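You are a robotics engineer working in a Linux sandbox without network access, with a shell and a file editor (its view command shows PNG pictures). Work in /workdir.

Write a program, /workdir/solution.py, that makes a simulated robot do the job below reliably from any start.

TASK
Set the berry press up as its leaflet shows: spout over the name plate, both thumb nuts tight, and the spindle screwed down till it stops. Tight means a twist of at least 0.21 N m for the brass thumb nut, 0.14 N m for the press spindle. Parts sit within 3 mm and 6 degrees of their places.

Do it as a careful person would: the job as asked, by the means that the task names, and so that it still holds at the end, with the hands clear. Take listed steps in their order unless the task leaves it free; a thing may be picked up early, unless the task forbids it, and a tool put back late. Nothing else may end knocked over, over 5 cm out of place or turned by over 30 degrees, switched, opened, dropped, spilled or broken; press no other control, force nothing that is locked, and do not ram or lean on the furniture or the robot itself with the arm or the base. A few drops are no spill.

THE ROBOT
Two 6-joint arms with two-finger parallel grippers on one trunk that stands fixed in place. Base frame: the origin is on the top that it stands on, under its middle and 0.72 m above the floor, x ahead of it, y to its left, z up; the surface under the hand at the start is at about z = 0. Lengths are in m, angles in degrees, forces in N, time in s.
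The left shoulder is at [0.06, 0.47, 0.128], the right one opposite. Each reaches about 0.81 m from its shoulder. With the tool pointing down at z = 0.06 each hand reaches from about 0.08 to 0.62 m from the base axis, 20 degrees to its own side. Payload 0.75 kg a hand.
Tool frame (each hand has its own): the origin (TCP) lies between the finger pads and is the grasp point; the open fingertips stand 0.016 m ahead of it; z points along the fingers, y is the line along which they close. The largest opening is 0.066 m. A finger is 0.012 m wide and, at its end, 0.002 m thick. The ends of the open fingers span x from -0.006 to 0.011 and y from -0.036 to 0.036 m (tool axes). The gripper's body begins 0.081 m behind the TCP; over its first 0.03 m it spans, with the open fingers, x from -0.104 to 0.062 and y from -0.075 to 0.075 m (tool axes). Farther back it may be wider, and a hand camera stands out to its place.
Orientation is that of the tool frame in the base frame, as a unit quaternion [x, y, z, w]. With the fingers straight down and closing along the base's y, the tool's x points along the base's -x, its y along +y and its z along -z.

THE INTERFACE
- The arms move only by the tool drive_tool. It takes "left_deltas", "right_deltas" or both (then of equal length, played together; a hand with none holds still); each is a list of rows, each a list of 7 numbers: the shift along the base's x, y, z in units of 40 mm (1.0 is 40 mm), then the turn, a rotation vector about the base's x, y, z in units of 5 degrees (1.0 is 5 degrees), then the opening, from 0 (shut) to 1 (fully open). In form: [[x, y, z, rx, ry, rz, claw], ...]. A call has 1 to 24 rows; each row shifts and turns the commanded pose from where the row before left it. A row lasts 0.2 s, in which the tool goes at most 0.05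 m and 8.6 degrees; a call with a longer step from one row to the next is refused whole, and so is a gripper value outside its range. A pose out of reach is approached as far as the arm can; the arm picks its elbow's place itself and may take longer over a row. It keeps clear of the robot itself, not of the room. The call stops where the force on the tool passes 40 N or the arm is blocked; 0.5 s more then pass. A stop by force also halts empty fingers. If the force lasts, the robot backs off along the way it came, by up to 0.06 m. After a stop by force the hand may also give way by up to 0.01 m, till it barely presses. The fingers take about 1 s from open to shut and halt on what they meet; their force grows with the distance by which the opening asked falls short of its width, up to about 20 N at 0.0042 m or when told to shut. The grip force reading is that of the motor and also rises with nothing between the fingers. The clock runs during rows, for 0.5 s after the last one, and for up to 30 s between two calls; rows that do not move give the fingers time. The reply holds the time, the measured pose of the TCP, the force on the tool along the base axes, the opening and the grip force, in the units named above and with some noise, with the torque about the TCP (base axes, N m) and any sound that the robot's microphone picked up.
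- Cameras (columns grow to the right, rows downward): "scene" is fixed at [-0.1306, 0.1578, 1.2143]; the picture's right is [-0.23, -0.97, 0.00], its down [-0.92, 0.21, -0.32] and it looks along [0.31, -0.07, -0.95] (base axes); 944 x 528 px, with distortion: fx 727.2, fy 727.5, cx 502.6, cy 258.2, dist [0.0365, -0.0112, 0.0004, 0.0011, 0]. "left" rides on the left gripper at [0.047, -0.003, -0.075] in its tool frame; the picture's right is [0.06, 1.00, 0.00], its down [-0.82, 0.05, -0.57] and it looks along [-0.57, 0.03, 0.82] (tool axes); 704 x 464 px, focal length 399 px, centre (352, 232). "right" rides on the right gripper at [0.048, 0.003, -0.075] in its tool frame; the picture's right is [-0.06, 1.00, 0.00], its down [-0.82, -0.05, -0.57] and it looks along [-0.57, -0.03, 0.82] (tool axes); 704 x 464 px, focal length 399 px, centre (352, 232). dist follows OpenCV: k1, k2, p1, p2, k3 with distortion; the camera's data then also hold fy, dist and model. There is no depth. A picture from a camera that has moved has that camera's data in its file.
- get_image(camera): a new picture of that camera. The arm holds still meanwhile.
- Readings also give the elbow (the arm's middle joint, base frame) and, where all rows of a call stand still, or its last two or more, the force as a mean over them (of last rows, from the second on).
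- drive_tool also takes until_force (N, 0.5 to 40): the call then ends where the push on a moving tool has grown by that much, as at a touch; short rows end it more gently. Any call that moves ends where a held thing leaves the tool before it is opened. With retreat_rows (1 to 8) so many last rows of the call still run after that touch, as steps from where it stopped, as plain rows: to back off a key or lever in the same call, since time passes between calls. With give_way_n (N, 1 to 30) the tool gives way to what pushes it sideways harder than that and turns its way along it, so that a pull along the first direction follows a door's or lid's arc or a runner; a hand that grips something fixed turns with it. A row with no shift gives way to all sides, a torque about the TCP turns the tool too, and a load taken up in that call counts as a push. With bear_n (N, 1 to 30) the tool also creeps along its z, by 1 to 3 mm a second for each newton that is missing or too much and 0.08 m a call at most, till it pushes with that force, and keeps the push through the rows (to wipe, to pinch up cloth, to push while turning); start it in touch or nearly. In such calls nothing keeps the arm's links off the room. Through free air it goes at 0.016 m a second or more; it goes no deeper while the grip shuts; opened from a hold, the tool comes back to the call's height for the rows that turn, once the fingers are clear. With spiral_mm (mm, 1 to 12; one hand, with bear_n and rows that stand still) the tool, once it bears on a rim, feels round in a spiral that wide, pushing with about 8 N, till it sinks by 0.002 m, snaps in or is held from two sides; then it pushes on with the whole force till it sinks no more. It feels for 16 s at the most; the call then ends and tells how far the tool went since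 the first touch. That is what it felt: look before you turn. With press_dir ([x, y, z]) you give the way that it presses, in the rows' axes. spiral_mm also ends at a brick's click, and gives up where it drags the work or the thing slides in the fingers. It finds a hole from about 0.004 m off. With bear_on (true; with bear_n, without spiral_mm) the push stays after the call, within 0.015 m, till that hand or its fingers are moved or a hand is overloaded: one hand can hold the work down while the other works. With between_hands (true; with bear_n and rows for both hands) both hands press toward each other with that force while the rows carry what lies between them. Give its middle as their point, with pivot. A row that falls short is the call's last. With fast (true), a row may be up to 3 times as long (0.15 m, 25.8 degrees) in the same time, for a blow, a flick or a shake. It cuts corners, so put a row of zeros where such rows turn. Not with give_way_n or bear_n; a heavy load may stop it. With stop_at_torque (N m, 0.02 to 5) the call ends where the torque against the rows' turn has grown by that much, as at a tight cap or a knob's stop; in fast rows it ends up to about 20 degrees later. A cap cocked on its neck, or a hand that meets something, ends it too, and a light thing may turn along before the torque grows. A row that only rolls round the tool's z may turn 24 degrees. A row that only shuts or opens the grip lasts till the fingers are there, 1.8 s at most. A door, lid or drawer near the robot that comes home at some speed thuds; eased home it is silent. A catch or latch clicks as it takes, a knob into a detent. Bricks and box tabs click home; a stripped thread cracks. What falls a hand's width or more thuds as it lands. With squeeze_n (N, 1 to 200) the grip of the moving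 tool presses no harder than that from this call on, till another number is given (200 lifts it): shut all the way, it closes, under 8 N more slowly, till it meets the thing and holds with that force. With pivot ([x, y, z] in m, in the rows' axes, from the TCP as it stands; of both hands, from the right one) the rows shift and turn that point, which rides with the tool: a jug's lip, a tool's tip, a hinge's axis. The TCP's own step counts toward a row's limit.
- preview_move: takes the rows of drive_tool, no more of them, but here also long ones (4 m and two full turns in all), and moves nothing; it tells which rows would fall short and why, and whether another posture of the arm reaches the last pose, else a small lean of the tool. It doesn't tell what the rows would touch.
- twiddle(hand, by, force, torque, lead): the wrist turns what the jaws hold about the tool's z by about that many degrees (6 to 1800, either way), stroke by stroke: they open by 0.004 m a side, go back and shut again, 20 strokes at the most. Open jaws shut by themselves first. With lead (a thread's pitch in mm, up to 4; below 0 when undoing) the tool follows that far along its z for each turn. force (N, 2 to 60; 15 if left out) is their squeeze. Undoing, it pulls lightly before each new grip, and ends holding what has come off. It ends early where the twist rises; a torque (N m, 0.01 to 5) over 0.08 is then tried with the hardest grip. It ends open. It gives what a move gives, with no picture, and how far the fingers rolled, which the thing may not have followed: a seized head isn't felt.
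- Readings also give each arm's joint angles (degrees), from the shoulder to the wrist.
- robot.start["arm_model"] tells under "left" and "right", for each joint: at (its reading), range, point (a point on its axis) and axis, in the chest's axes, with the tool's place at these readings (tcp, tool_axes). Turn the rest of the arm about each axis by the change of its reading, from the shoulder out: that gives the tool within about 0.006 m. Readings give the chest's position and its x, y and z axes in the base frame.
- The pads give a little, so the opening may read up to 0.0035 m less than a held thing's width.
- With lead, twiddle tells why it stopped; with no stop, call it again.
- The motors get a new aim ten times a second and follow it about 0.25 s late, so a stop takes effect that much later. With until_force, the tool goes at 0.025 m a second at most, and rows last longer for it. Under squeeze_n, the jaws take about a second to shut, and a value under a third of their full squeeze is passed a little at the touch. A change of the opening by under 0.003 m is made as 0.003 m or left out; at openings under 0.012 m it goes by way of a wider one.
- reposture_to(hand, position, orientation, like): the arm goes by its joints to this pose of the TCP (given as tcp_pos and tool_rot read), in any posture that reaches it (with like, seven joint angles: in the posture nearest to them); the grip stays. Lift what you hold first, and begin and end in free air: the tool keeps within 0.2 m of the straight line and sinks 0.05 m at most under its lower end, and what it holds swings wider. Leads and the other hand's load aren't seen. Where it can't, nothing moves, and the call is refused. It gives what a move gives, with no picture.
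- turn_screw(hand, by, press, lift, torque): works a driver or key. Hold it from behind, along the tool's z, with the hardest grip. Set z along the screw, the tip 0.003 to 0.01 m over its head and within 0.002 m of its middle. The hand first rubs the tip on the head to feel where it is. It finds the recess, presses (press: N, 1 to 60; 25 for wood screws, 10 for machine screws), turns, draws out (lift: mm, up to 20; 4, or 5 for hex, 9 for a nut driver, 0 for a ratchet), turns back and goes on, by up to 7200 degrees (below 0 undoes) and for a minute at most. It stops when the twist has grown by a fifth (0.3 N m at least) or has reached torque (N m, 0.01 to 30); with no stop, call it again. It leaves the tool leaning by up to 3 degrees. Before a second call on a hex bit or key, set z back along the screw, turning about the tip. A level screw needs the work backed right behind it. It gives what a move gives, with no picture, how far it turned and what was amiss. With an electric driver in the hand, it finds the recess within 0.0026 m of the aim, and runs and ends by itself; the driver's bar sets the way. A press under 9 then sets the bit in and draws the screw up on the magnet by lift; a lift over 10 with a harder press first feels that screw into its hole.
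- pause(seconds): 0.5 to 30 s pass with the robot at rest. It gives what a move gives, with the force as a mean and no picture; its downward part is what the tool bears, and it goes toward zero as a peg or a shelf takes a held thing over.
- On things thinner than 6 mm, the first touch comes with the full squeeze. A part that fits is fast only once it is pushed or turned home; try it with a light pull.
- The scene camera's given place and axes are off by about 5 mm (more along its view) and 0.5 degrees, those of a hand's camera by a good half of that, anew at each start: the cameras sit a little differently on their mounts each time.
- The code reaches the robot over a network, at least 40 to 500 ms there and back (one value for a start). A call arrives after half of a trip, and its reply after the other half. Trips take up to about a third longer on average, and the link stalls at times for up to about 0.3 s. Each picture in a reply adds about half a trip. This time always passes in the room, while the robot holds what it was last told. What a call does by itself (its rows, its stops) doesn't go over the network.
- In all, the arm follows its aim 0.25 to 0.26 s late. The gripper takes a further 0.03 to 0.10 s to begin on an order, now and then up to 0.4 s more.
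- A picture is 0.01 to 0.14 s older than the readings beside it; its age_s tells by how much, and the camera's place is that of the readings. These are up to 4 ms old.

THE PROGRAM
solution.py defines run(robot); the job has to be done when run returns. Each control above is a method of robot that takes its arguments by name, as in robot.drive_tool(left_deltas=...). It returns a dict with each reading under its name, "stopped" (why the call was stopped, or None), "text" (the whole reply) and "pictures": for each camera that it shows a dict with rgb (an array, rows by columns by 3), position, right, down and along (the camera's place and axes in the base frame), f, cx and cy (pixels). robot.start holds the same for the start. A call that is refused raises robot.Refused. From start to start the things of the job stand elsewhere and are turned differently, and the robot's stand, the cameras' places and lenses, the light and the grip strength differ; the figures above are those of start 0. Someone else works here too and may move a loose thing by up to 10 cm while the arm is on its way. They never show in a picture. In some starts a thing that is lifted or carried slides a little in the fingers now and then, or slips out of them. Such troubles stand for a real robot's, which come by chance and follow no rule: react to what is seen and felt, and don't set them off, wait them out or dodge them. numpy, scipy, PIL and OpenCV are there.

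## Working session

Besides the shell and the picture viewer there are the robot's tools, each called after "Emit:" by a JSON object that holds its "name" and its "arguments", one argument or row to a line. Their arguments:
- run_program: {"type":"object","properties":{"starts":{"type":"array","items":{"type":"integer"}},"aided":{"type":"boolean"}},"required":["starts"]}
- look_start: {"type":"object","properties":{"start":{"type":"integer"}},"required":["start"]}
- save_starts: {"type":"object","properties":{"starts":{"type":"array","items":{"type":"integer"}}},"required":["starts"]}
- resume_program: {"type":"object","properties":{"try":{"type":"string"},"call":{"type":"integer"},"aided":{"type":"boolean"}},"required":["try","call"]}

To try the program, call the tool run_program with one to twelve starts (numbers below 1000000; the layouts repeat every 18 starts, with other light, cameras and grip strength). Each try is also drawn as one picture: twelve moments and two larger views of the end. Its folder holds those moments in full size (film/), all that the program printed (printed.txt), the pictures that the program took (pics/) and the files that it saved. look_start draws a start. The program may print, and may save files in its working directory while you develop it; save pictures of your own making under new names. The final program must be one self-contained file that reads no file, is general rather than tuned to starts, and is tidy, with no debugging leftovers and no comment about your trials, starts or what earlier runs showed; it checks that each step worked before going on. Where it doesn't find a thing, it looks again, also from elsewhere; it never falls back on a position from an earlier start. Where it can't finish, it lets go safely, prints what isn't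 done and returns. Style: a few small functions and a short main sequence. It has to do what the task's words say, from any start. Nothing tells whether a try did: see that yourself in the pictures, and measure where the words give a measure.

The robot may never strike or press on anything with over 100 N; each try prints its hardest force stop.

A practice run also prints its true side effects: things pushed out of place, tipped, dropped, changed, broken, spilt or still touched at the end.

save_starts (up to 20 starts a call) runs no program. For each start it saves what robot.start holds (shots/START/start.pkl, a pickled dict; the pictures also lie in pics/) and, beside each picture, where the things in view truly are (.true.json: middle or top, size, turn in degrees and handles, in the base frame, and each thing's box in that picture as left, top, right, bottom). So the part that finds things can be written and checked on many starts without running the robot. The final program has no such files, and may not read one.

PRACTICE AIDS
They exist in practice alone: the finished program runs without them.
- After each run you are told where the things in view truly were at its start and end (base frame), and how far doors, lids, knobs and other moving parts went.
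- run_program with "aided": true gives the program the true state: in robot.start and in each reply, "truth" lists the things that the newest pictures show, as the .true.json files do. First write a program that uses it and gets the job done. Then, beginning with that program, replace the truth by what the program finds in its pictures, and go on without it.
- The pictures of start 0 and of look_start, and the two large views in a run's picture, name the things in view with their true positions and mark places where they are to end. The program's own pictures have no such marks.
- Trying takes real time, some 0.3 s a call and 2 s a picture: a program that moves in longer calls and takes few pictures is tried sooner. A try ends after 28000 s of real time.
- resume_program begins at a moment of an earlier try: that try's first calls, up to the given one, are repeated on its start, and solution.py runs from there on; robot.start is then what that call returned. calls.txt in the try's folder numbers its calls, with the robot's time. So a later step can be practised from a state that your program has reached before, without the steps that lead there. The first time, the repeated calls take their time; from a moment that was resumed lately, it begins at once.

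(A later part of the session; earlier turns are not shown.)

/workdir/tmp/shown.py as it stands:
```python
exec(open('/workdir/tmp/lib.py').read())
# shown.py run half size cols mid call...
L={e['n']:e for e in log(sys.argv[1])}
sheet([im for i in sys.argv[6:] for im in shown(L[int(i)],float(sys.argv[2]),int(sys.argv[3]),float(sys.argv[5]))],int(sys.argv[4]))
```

```bash
cd /workdir && python3 tmp/shown.py 033_start24 .03 440 3 -.005 710 729 769;  sed 's/  */ /g' runs/033_start24/dev.txt | awk '/PLACED column/{n++} n==1' | grep -v "survey\|close" | cut -c1-230
```

```text
[445 606s] PLACED column [ 1. 87.2 22. -0.4 -0.5 45. ] []
[457 624s] plan column 1.9 tilt 45 yaws 60 38
[460 629s] pre-grasp [-0.2 0.9 -1.3 0.2 0.3 -0. ] 0.81
[465 635s] gripped 0.0187
[475 650s] gauge column moved [-2.2 4.1 1.8 2.5 -0.4 0.3] at [ -6.2 -86.1 195.6 3. 1. 45.3] 0.87
[482 658s] gauge column moved [ 1. -1.6 -0.5 -0.9 0.2 0.1] at [ 3.1 -87.5 189.8 -0.7 -0.5 45.7] 0.84
[496 672s] lower (-0.5 -0.1 155.9) (-0.3 -0.8 149.7) (1.0 -1.1 146.4) (0.9 -0.8 146.6) (2.8 0.1 146.4) (4.2 0.4 146.1) (3.2 -0.8 143.8) (1.2 -0.7 143.3) (0.8 -0.7 140.9) (0.9 -1.0 140.4) (-0.1 -1.8 140.1) (0.8 -0.8 139.5) (2.1 -0.
[506 682s] gauge column moved [ 2.9 0.2 8.1 -0. -2.8 0.1] at [ 3. -86.9 200.3 0.9 -2.5 44.7] 0.87
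[513 689s] gauge column moved [-0.3 1.9 0.5 2.1 0.3 0.4] at [ -0.8 -86.4 190.3 1.9 1.1 44.9] 0.81
[521 697s] lower (-0.2 -0.6 156.1) (-0.1 0.1 150.5) (-0.3 1.3 147.5) (0.5 1.5 147.5) (1.2 0.6 147.3) (1.5 0.6 147.3) (1.9 0.1 147.2)
[531 707s] gauge column moved [-1.4 1.2 0.8 1.3 1.7 0.1] at [ -2.3 -86.7 195.4 0.7 2. 45.3] 0.78
[538 714s] gauge column moved [-0.2 0.5 -0.2 0.4 -0.2 0.1] at [ -0.3 -88.3 190.2 0.2 -0.4 45.4] 0.8
[546 722s] lower (-0.7 0.5 156.8) (1.9 0.0 151.8) (0.3 0.6 147.9) (1.3 0.3 147.8) (3.0 0.7 147.5) (2.9 0.6 147.5) (3.0 1.2 147.4)
[556 732s] gauge column moved [-2.7 -0.1 1.1 -0.8 1.6 -0.1] at [ -1.6 -90.3 191.7 -1.5 1.2 45.1] 0.82
[563 739s] gauge column moved [ 2.6 -0.1 -0.3 0. -5.2 0.7] at [ 1.6 -84.6 187.8 2.3 -5. 46.1] 0.77
[598 773s] lower (0.4 -0.7 155.7) (-0.1 -1.1 152.1) (-0.3 -1.0 148.5) (3.3 -0.2 148.2) (2.9 -0.9 148.0) (2.5 -0.7 148.0) (1.9 -0.8 146.2) (1.8 -1.0 145.9) (0.2 -0.9 143.9) (0.8 -1.1 143.4) (1.2 -1.7 141.7) (1.9 -1.3 141.5) (1.2 -1
[609 786s] gauge column moved [-1.3 0.6 0.3 0.2 -0.2 0. ] at [ -1.3 -88.4 22.3 0.3 -0.2 45. ] 0.76
```

View /workdir/tmp/m.png

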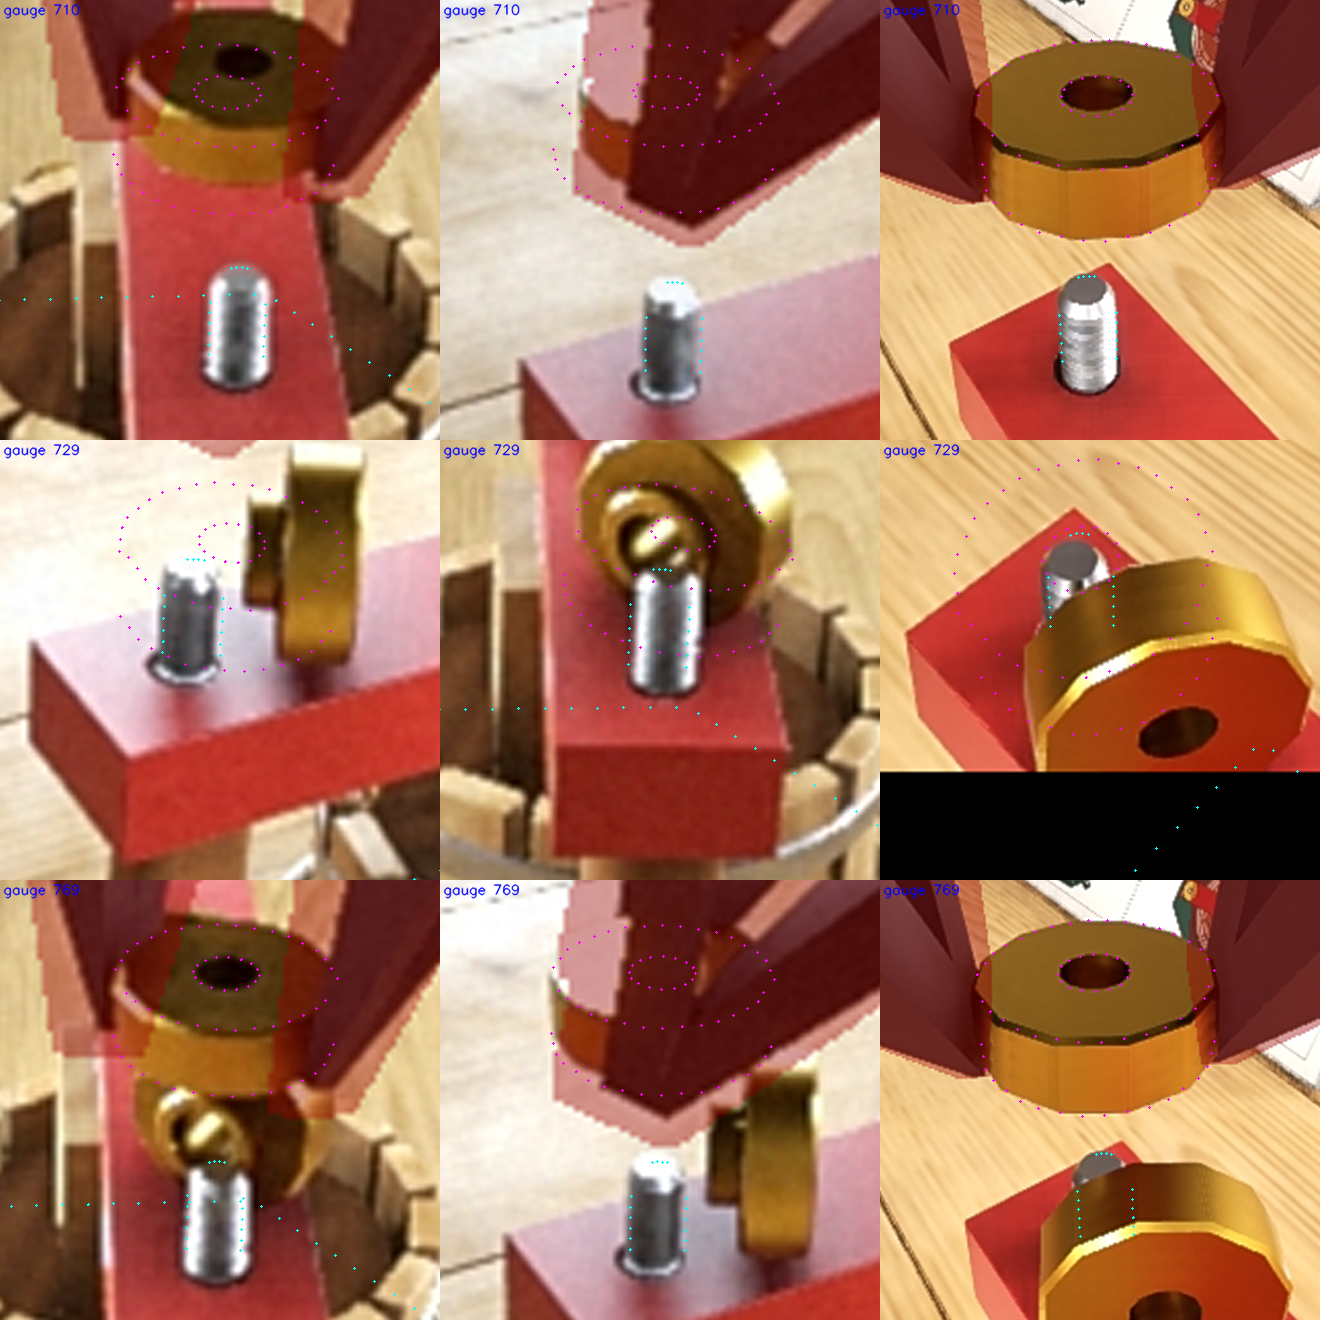

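```bash
cd /workdir && python3 tmp/shown.py 033_start24 .085 520 3 .04 538 563
```

```text
(no output)
```

View /workdir/tmp/m.png

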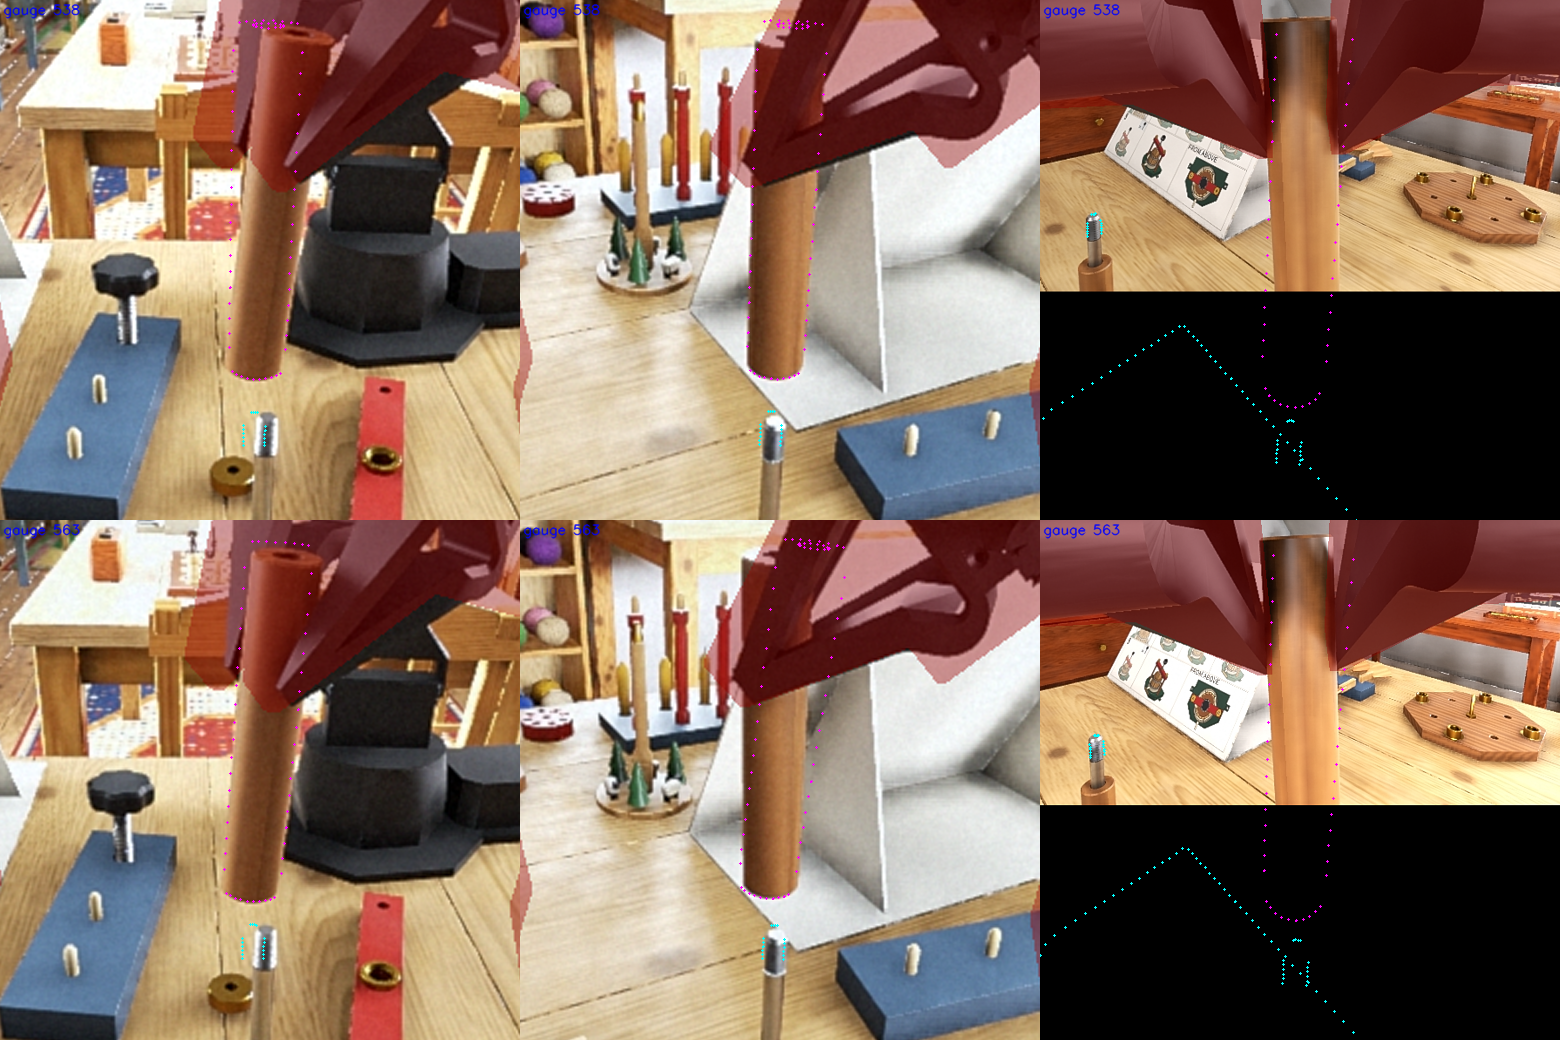

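```bash
cd /workdir && wc -l src/*.py dev/*.py && cat build.sh && cat src/a_geom.py src/b_arm.py
```

```text
   92 src/a_geom.py
  197 src/b_arm.py
  135 src/c_vision.py
  157 src/d_parts.py
  168 src/e_find.py
   84 src/f_plan.py
  376 src/g_task.py
   54 dev/collect.py
   90 dev/dev.py
   46 dev/e1.py
   29 dev/e2.py
    9 dev/full.py
 1437 total
#!/bin/bash
cd /workdir; cat src/*.py "$@" > solution.py; python3 -m py_compile solution.py && echo built $(wc -l < solution.py)
"""Sets up the berry press: pan, drum, plate, block, columns, yoke, thumb nuts, spindle.

The arms' readings are off by degrees, so both arms are first calibrated on pictures of the press
base. Each part is then found, picked, measured in the hand by both hand cameras, and lowered home.
Poses are 4 x 4 matrices; lengths are in m and angles in rad unless a name says otherwise.
"""
import contextlib
import copy
import itertools
from dataclasses import dataclass
from typing import Callable

import cv2
import numpy as np
from numpy.linalg import inv, norm
from scipy.ndimage import gaussian_filter1d
from scipy.spatial.transform import Rotation

DEG = np.pi / 180


class Trouble(Exception):
    """A step that did not work."""


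# ---------------------------------------------------------------- geometry

def frame(shift=(0, 0, 0), turn=(0, 0, 0)):
    pose = np.eye(4)
    pose[:3, :3] = cv2.Rodrigues(np.array(turn, float))[0]
    pose[:3, 3] = shift
    return pose


def spin(yaw):
    return frame(turn=(0, 0, yaw))


def twist(pose):
    return np.r_[pose[:3, 3], Rotation.from_matrix(pose[:3, :3]).as_rotvec()]


def carry(pose, points):
    return np.asarray(points) @ pose[:3, :3].T + pose[:3, 3]


def raised(pose, height):
    return frame((0, 0, height)) @ pose


def heading(pose):
    """Turn about the vertical, read off the y axis, which a leaning tool keeps level."""
    return np.arctan2(-pose[0, 1], pose[1, 1])


def tilt(pose):
    return np.arccos(np.clip(pose[2, 2], -1, 1))


def wrap(angle, period=2 * np.pi):
    return (angle + period / 2) % period - period / 2


def tool(position, yaw, lean=0.0):
    """A tool pose with the fingers down, their tips swung ahead by lean."""
    return frame(position, (0, 0, yaw)) @ frame(turn=(0, np.pi - lean, 0))


def corners(*spans):
    return np.array(list(itertools.product(*spans)), float)


def circle(radius, count=24, first=0.0):
    angles = first + np.linspace(0, 2 * np.pi, count, endpoint=False)
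    return np.c_[radius * np.cos(angles), radius * np.sin(angles)]


def oblong(half_x, half_y):
    return np.array([(1, -1), (1, 1), (-1, 1), (-1, -1)]) * (half_x, half_y)


def solve(residuals, start, spread, noise, rounds=4):
    """Robust least squares; spread is how far each unknown is expected to lie from zero."""
    x = np.array(start, float)
    for _ in range(rounds):
        r = residuals(x) / noise
        slope = np.array([(residuals(x + step) / noise - r) / 1e-3 for step in np.diag(spread) * 1e-3])
        weighted = slope / (1 + r ** 2)
        x -= spread * np.linalg.solve(weighted @ slope.T + np.eye(len(x)), weighted @ r + x / spread)
    return x


# ---------------------------------------------------------------- arms

OPENING = 0.066
TIP = 0.016
JOINT_LOW = np.array([-170, -88, 12, -170, 10, -168]) * DEG
JOINT_HIGH = np.array([170, 78, 160, 170, 123, 168]) * DEG


def finger_hulls(width):
    """Convex pieces of both fingers at this opening, in the tool frame."""
    hulls = []
    for side in (-1, 1):
        y = side * (width / 2 + np.array([0, 0.003, 0.02, 0.045]))
        hulls.append(np.r_[corners((-0.007, 0.008), y[:2], [TIP + 0.001]), corners((-0.025, 0.025), y[[0, 2]], [-0.048])])
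        hulls.append(corners((-0.028, 0.028), y[[0, 3]], (-0.045, -0.075)))
    return hulls


class Arm:
    """One arm, driven in true coordinates: its readings corrected for its stand and its joint offsets."""

    def __init__(self, robot, side):
        self.robot, self.side = robot, side
        self.inward = -1 if side == "left" else 1  # the way it turns toward the middle
        model = robot.start["arm_model"][side]
        shoulder, elbow, wrist = np.array(model["point"])[[1, 3, 5]]
        self.shoulder = shoulder + robot.start["chest position"]
        self.links = norm([elbow - shoulder, wrist - elbow, model["tcp"] - wrist], axis=1)
        self.stand, self.offsets, self.mount = np.eye(4), np.zeros(6), np.eye(4)
        self.bias = np.zeros(6)  # what the joints were last found to sag beyond the rule
        self.claw, self.other = 1.0, None
        self.held = None  # the pose in the tool frame of the part that was gripped
        self.note(robot.start)
        self.command = self.reading
        self.lens = inv(self.reading) @ camera_pose(robot.start["pictures"][side])

    def forward(self, q):
        upper, fore, hand = self.links
        return (frame(self.shoulder, (0, 0, q[0])) @ frame(turn=(0, q[1], 0)) @ frame((0, 0, upper), (0, q[2], 0))
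                @ frame((0, 0, fore), (0, 0, q[3])) @ frame(turn=(0, q[4], 0)) @ frame((0, 0, hand), (0, 0, q[5])))

    def joints(self, pose):
        upper, fore, hand = self.links
        wrist = pose[:3, 3] - hand * pose[:3, 2] - self.shoulder
        bend = np.arccos(np.clip((wrist @ wrist - upper ** 2 - fore ** 2) / (2 * upper * fore), -1, 1))
        swing = np.arctan2(wrist[1], wrist[0])
        rise = np.arctan2(norm(wrist[:2]), wrist[2]) - np.arctan2(fore * np.sin(bend), upper + fore * np.cos(bend))
        rest = (spin(swing) @ frame(turn=(0, rise + bend, 0)))[:3, :3].T @ pose[:3, :3]
        return np.array([swing, rise, bend, np.arctan2(rest[1, 2], rest[0, 2]),
                         np.arccos(np.clip(rest[2, 2], -1, 1)), np.arctan2(rest[2, 1], -rest[2, 0])])

    def true(self, q):
        """The tool's true pose at these joint readings."""
        return self.stand @ self.forward(q + self.offsets)

    def aim(self, pose):
        """The joint readings at which the tool truly has this pose."""
        return self.joints(inv(self.stand) @ pose) - self.offsets

    def azimuth(self, point):
        return np.arctan2(point[1] - self.shoulder[1], point[0] - self.shoulder[0])

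    def reachable(self, pose):
        """The pose, its fingertips swung away from the shoulder by as little as brings it within reach."""
        swing = self.azimuth(pose[:3, 3])
        for lean in np.arange(0, 45, 0.5) * DEG:
            leaned = frame(pose[:3, 3], (lean * np.sin(swing), -lean * np.cos(swing), 0)) @ frame(-pose[:3, 3]) @ pose
            q = self.aim(leaned)
            if q[2] > JOINT_LOW[2] + 4 * DEG and q[4] < JOINT_HIGH[4]:
                return leaned
        raise Trouble(f"the {self.side} arm does not reach that far")

    @property
    def pose(self):
        return self.true(self.q)

    def note(self, reply):
        self.reply = reply
        self.reading = frame(reply[self.side + "_tcp_pos"], Rotation.from_quat(reply[self.side + "_tool_rot"]).as_rotvec())
        self.q = self.joints(self.reading)
        self.width = reply[self.side + "_width"]

    def path(self, start, goal, shares):
        """Poses on the straight line, turning the way round that the wrist allows."""
        yaws = [self.azimuth(p[:3, 3]) + wrap(heading(p) - self.azimuth(p[:3, 3])) for p in (start, goal)]
        first, last = spin(-yaws[0]) @ start, spin(-yaws[1]) @ goal
        swing = twist(last @ inv(first))[3:]
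        poses = [spin(yaws[0] + s * (yaws[1] - yaws[0])) @ frame(turn=s * swing) @ first for s in shares]
        for s, pose in zip(shares, poses):
            pose[:3, 3] = start[:3, 3] + s * (goal[:3, 3] - start[:3, 3])
        return poses

    def row(self, shift=(0, 0, 0), turn=(0, 0, 0)):
        return [float(v) for v in (*np.divide(shift, 0.04), *np.divide(turn, 5 * DEG), self.claw)]

    def drive(self, rows, **options):
        """Plays the rows and keeps track of the commanded pose; tells why it was stopped, if it was."""
        for first in range(0, len(rows), 24):
            self.note(self.robot.drive_tool(**{self.side + "_deltas": rows[first:first + 24]}, **options))
            if self.reply["stopped"]:
                for arm in (self, self.other):  # after a stop, both arms are told to rest where they are
                    arm.note(self.reply)
                    arm.bias = np.zeros(6)
                    arm.command = arm.sagless(arm.q)
                return self.reply["stopped"]
            for row in np.array(rows[first:first + 24]):
                place = self.command[:3, 3]
                self.command = frame(place + 0.04 * row[:3], 5 * DEG * row[3:6]) @ frame(-place) @ self.command
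        return None

    def restate(self):
        """Gives the command anew as a whole pose, so that it is known exactly. For free air only."""
        self.bias = np.zeros(6)
        pose = self.sagless(self.q)
        with contextlib.suppress(self.robot.Refused):
            self.note(self.robot.reposture_to(hand=self.side, position=pose[:3, 3].tolist(), like=self.reply[self.side + "_joint angles"],
                                              orientation=Rotation.from_matrix(pose[:3, :3]).as_quat().tolist()))
            self.command = pose

    def sag(self, q):
        return self.bias + (0, 2.6 * DEG * norm(self.forward(q)[:2, 3] - self.shoulder[:2]), 0, 0, 0, 0)

    def sagless(self, q):
        """The command under which the joints rest at q in the middle of their dead bands."""
        return self.forward(np.clip(q - self.sag(q), JOINT_LOW - 2 * DEG, JOINT_HIGH + 2 * DEG))

    @property
    def play(self):
        """How far each joint's command lies from the middle of its dead band."""
        return self.joints(self.command) + self.sag(self.q) - self.q

    def follow(self, route):
        """Moves the command through these joint angles."""
        rows = []
        for a, b in itertools.pairwise([self.command, *map(self.sagless, route)]):
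            shift, turn = b[:3, 3] - a[:3, 3], twist(b @ inv(a))[3:]
            pieces = int(max(norm(shift) / 0.045, norm(turn) / (8 * DEG))) + 1
            rows += [self.row(shift / pieces, turn / pieces)] * pieces
        return self.drive(rows + [self.row()] * (len(rows) > 3))

    def step(self, goal):
        """One go at a pose; the command leads each moving joint by its dead band."""
        start, q = self.pose, self.q
        turn = sum(norm(twist(b @ inv(a))[3:]) for a, b in itertools.pairwise(self.path(start, goal, (0, 0.5, 1))))
        count = int(max(norm(goal[:3, 3] - start[:3, 3]) / 0.028, turn / (4.5 * DEG))) + 1
        even = np.linspace(0, 1, count + 1)
        route = np.array([self.aim(p) for p in self.path(start, goal, even - 0.04 * np.sin(2 * np.pi * even))])
        band = np.array([0.14, 0.55 + norm(goal[:2, 3] - self.shoulder[:2]), 0.35, 0.15, 0.17, 0.12]) * DEG
        leads = [self.play]
        for change in np.diff(route, axis=0):
            way = np.sign(change) * (abs(change) * count > 0.05 * DEG)
            leads.append(np.where(way, way * np.clip(way * leads[-1], band, band + 0.6 * DEG), leads[-1]))
        stopped = self.follow([q + 0.2 * leads[0] + 0.8 * leads[1], *(route[1:] + leads[1:])])
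        slid = ((self.q - q) * way > np.clip(0.5 * abs(route[-1] - q), 0.12 * DEG, 0.3 * DEG)) | (abs(self.q - q) > 2 * DEG)
        if not stopped:
            self.bias = self.bias + slid * (np.sign(leads[-1]) * band - self.play)
        return stopped

    def roll(self, angle, sink=0.0, pace=23 * DEG, **options):
        """Turns the wrist alone, clockwise as seen from behind, while the command sinks by so much."""
        count = int(abs(angle) / pace) + 1
        return self.drive([self.row((0, 0, -sink / count), self.command[:3, 2] * angle / count)] * count + [self.row()], **options)

    def relax(self):
        self.follow([self.q])

    def miss(self, goal):
        return goal[:3, 3] - self.pose[:3, 3]

    def move(self, goal, within=0.012, tries=4):
        goal = self.reachable(goal)
        for _ in range(tries):
            if self.step(goal):
                raise Trouble(f"the {self.side} arm was stopped: {self.reply['stopped']}")
            if norm(self.miss(goal) * (1, 1, 0.6)) < within and norm(twist(goal @ inv(self.pose))[3:]) < within * 8:
                break

    def grip(self, width, **options):
        self.claw = min(width / OPENING, 1.0)
        self.drive([self.row()] * 3, **options)

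    def camera(self, picture):
        """The true pose of the camera that took this picture."""
        return self.true(self.joints(camera_pose(picture) @ inv(self.lens))) @ self.lens @ self.mount

    def look(self):
        picture = self.robot.get_image(camera=self.side)["pictures"][self.side]
        view = View(picture, self.camera(picture))
        view.hide(carry(view.pose @ inv(self.lens @ self.mount), hull) for hull in finger_hulls(self.width))
        return view

    def facing(self, target, yaw, lean, distance):
        """The tool pose that puts the target between the fingers in the picture, so far from the camera."""
        eye = tool((0, 0, 0), yaw, lean) @ self.lens
        return tool(target - eye[:3, 3] - distance * carry(eye, (0, -0.05, 1)) + distance * eye[:3, 3], yaw, lean)
```

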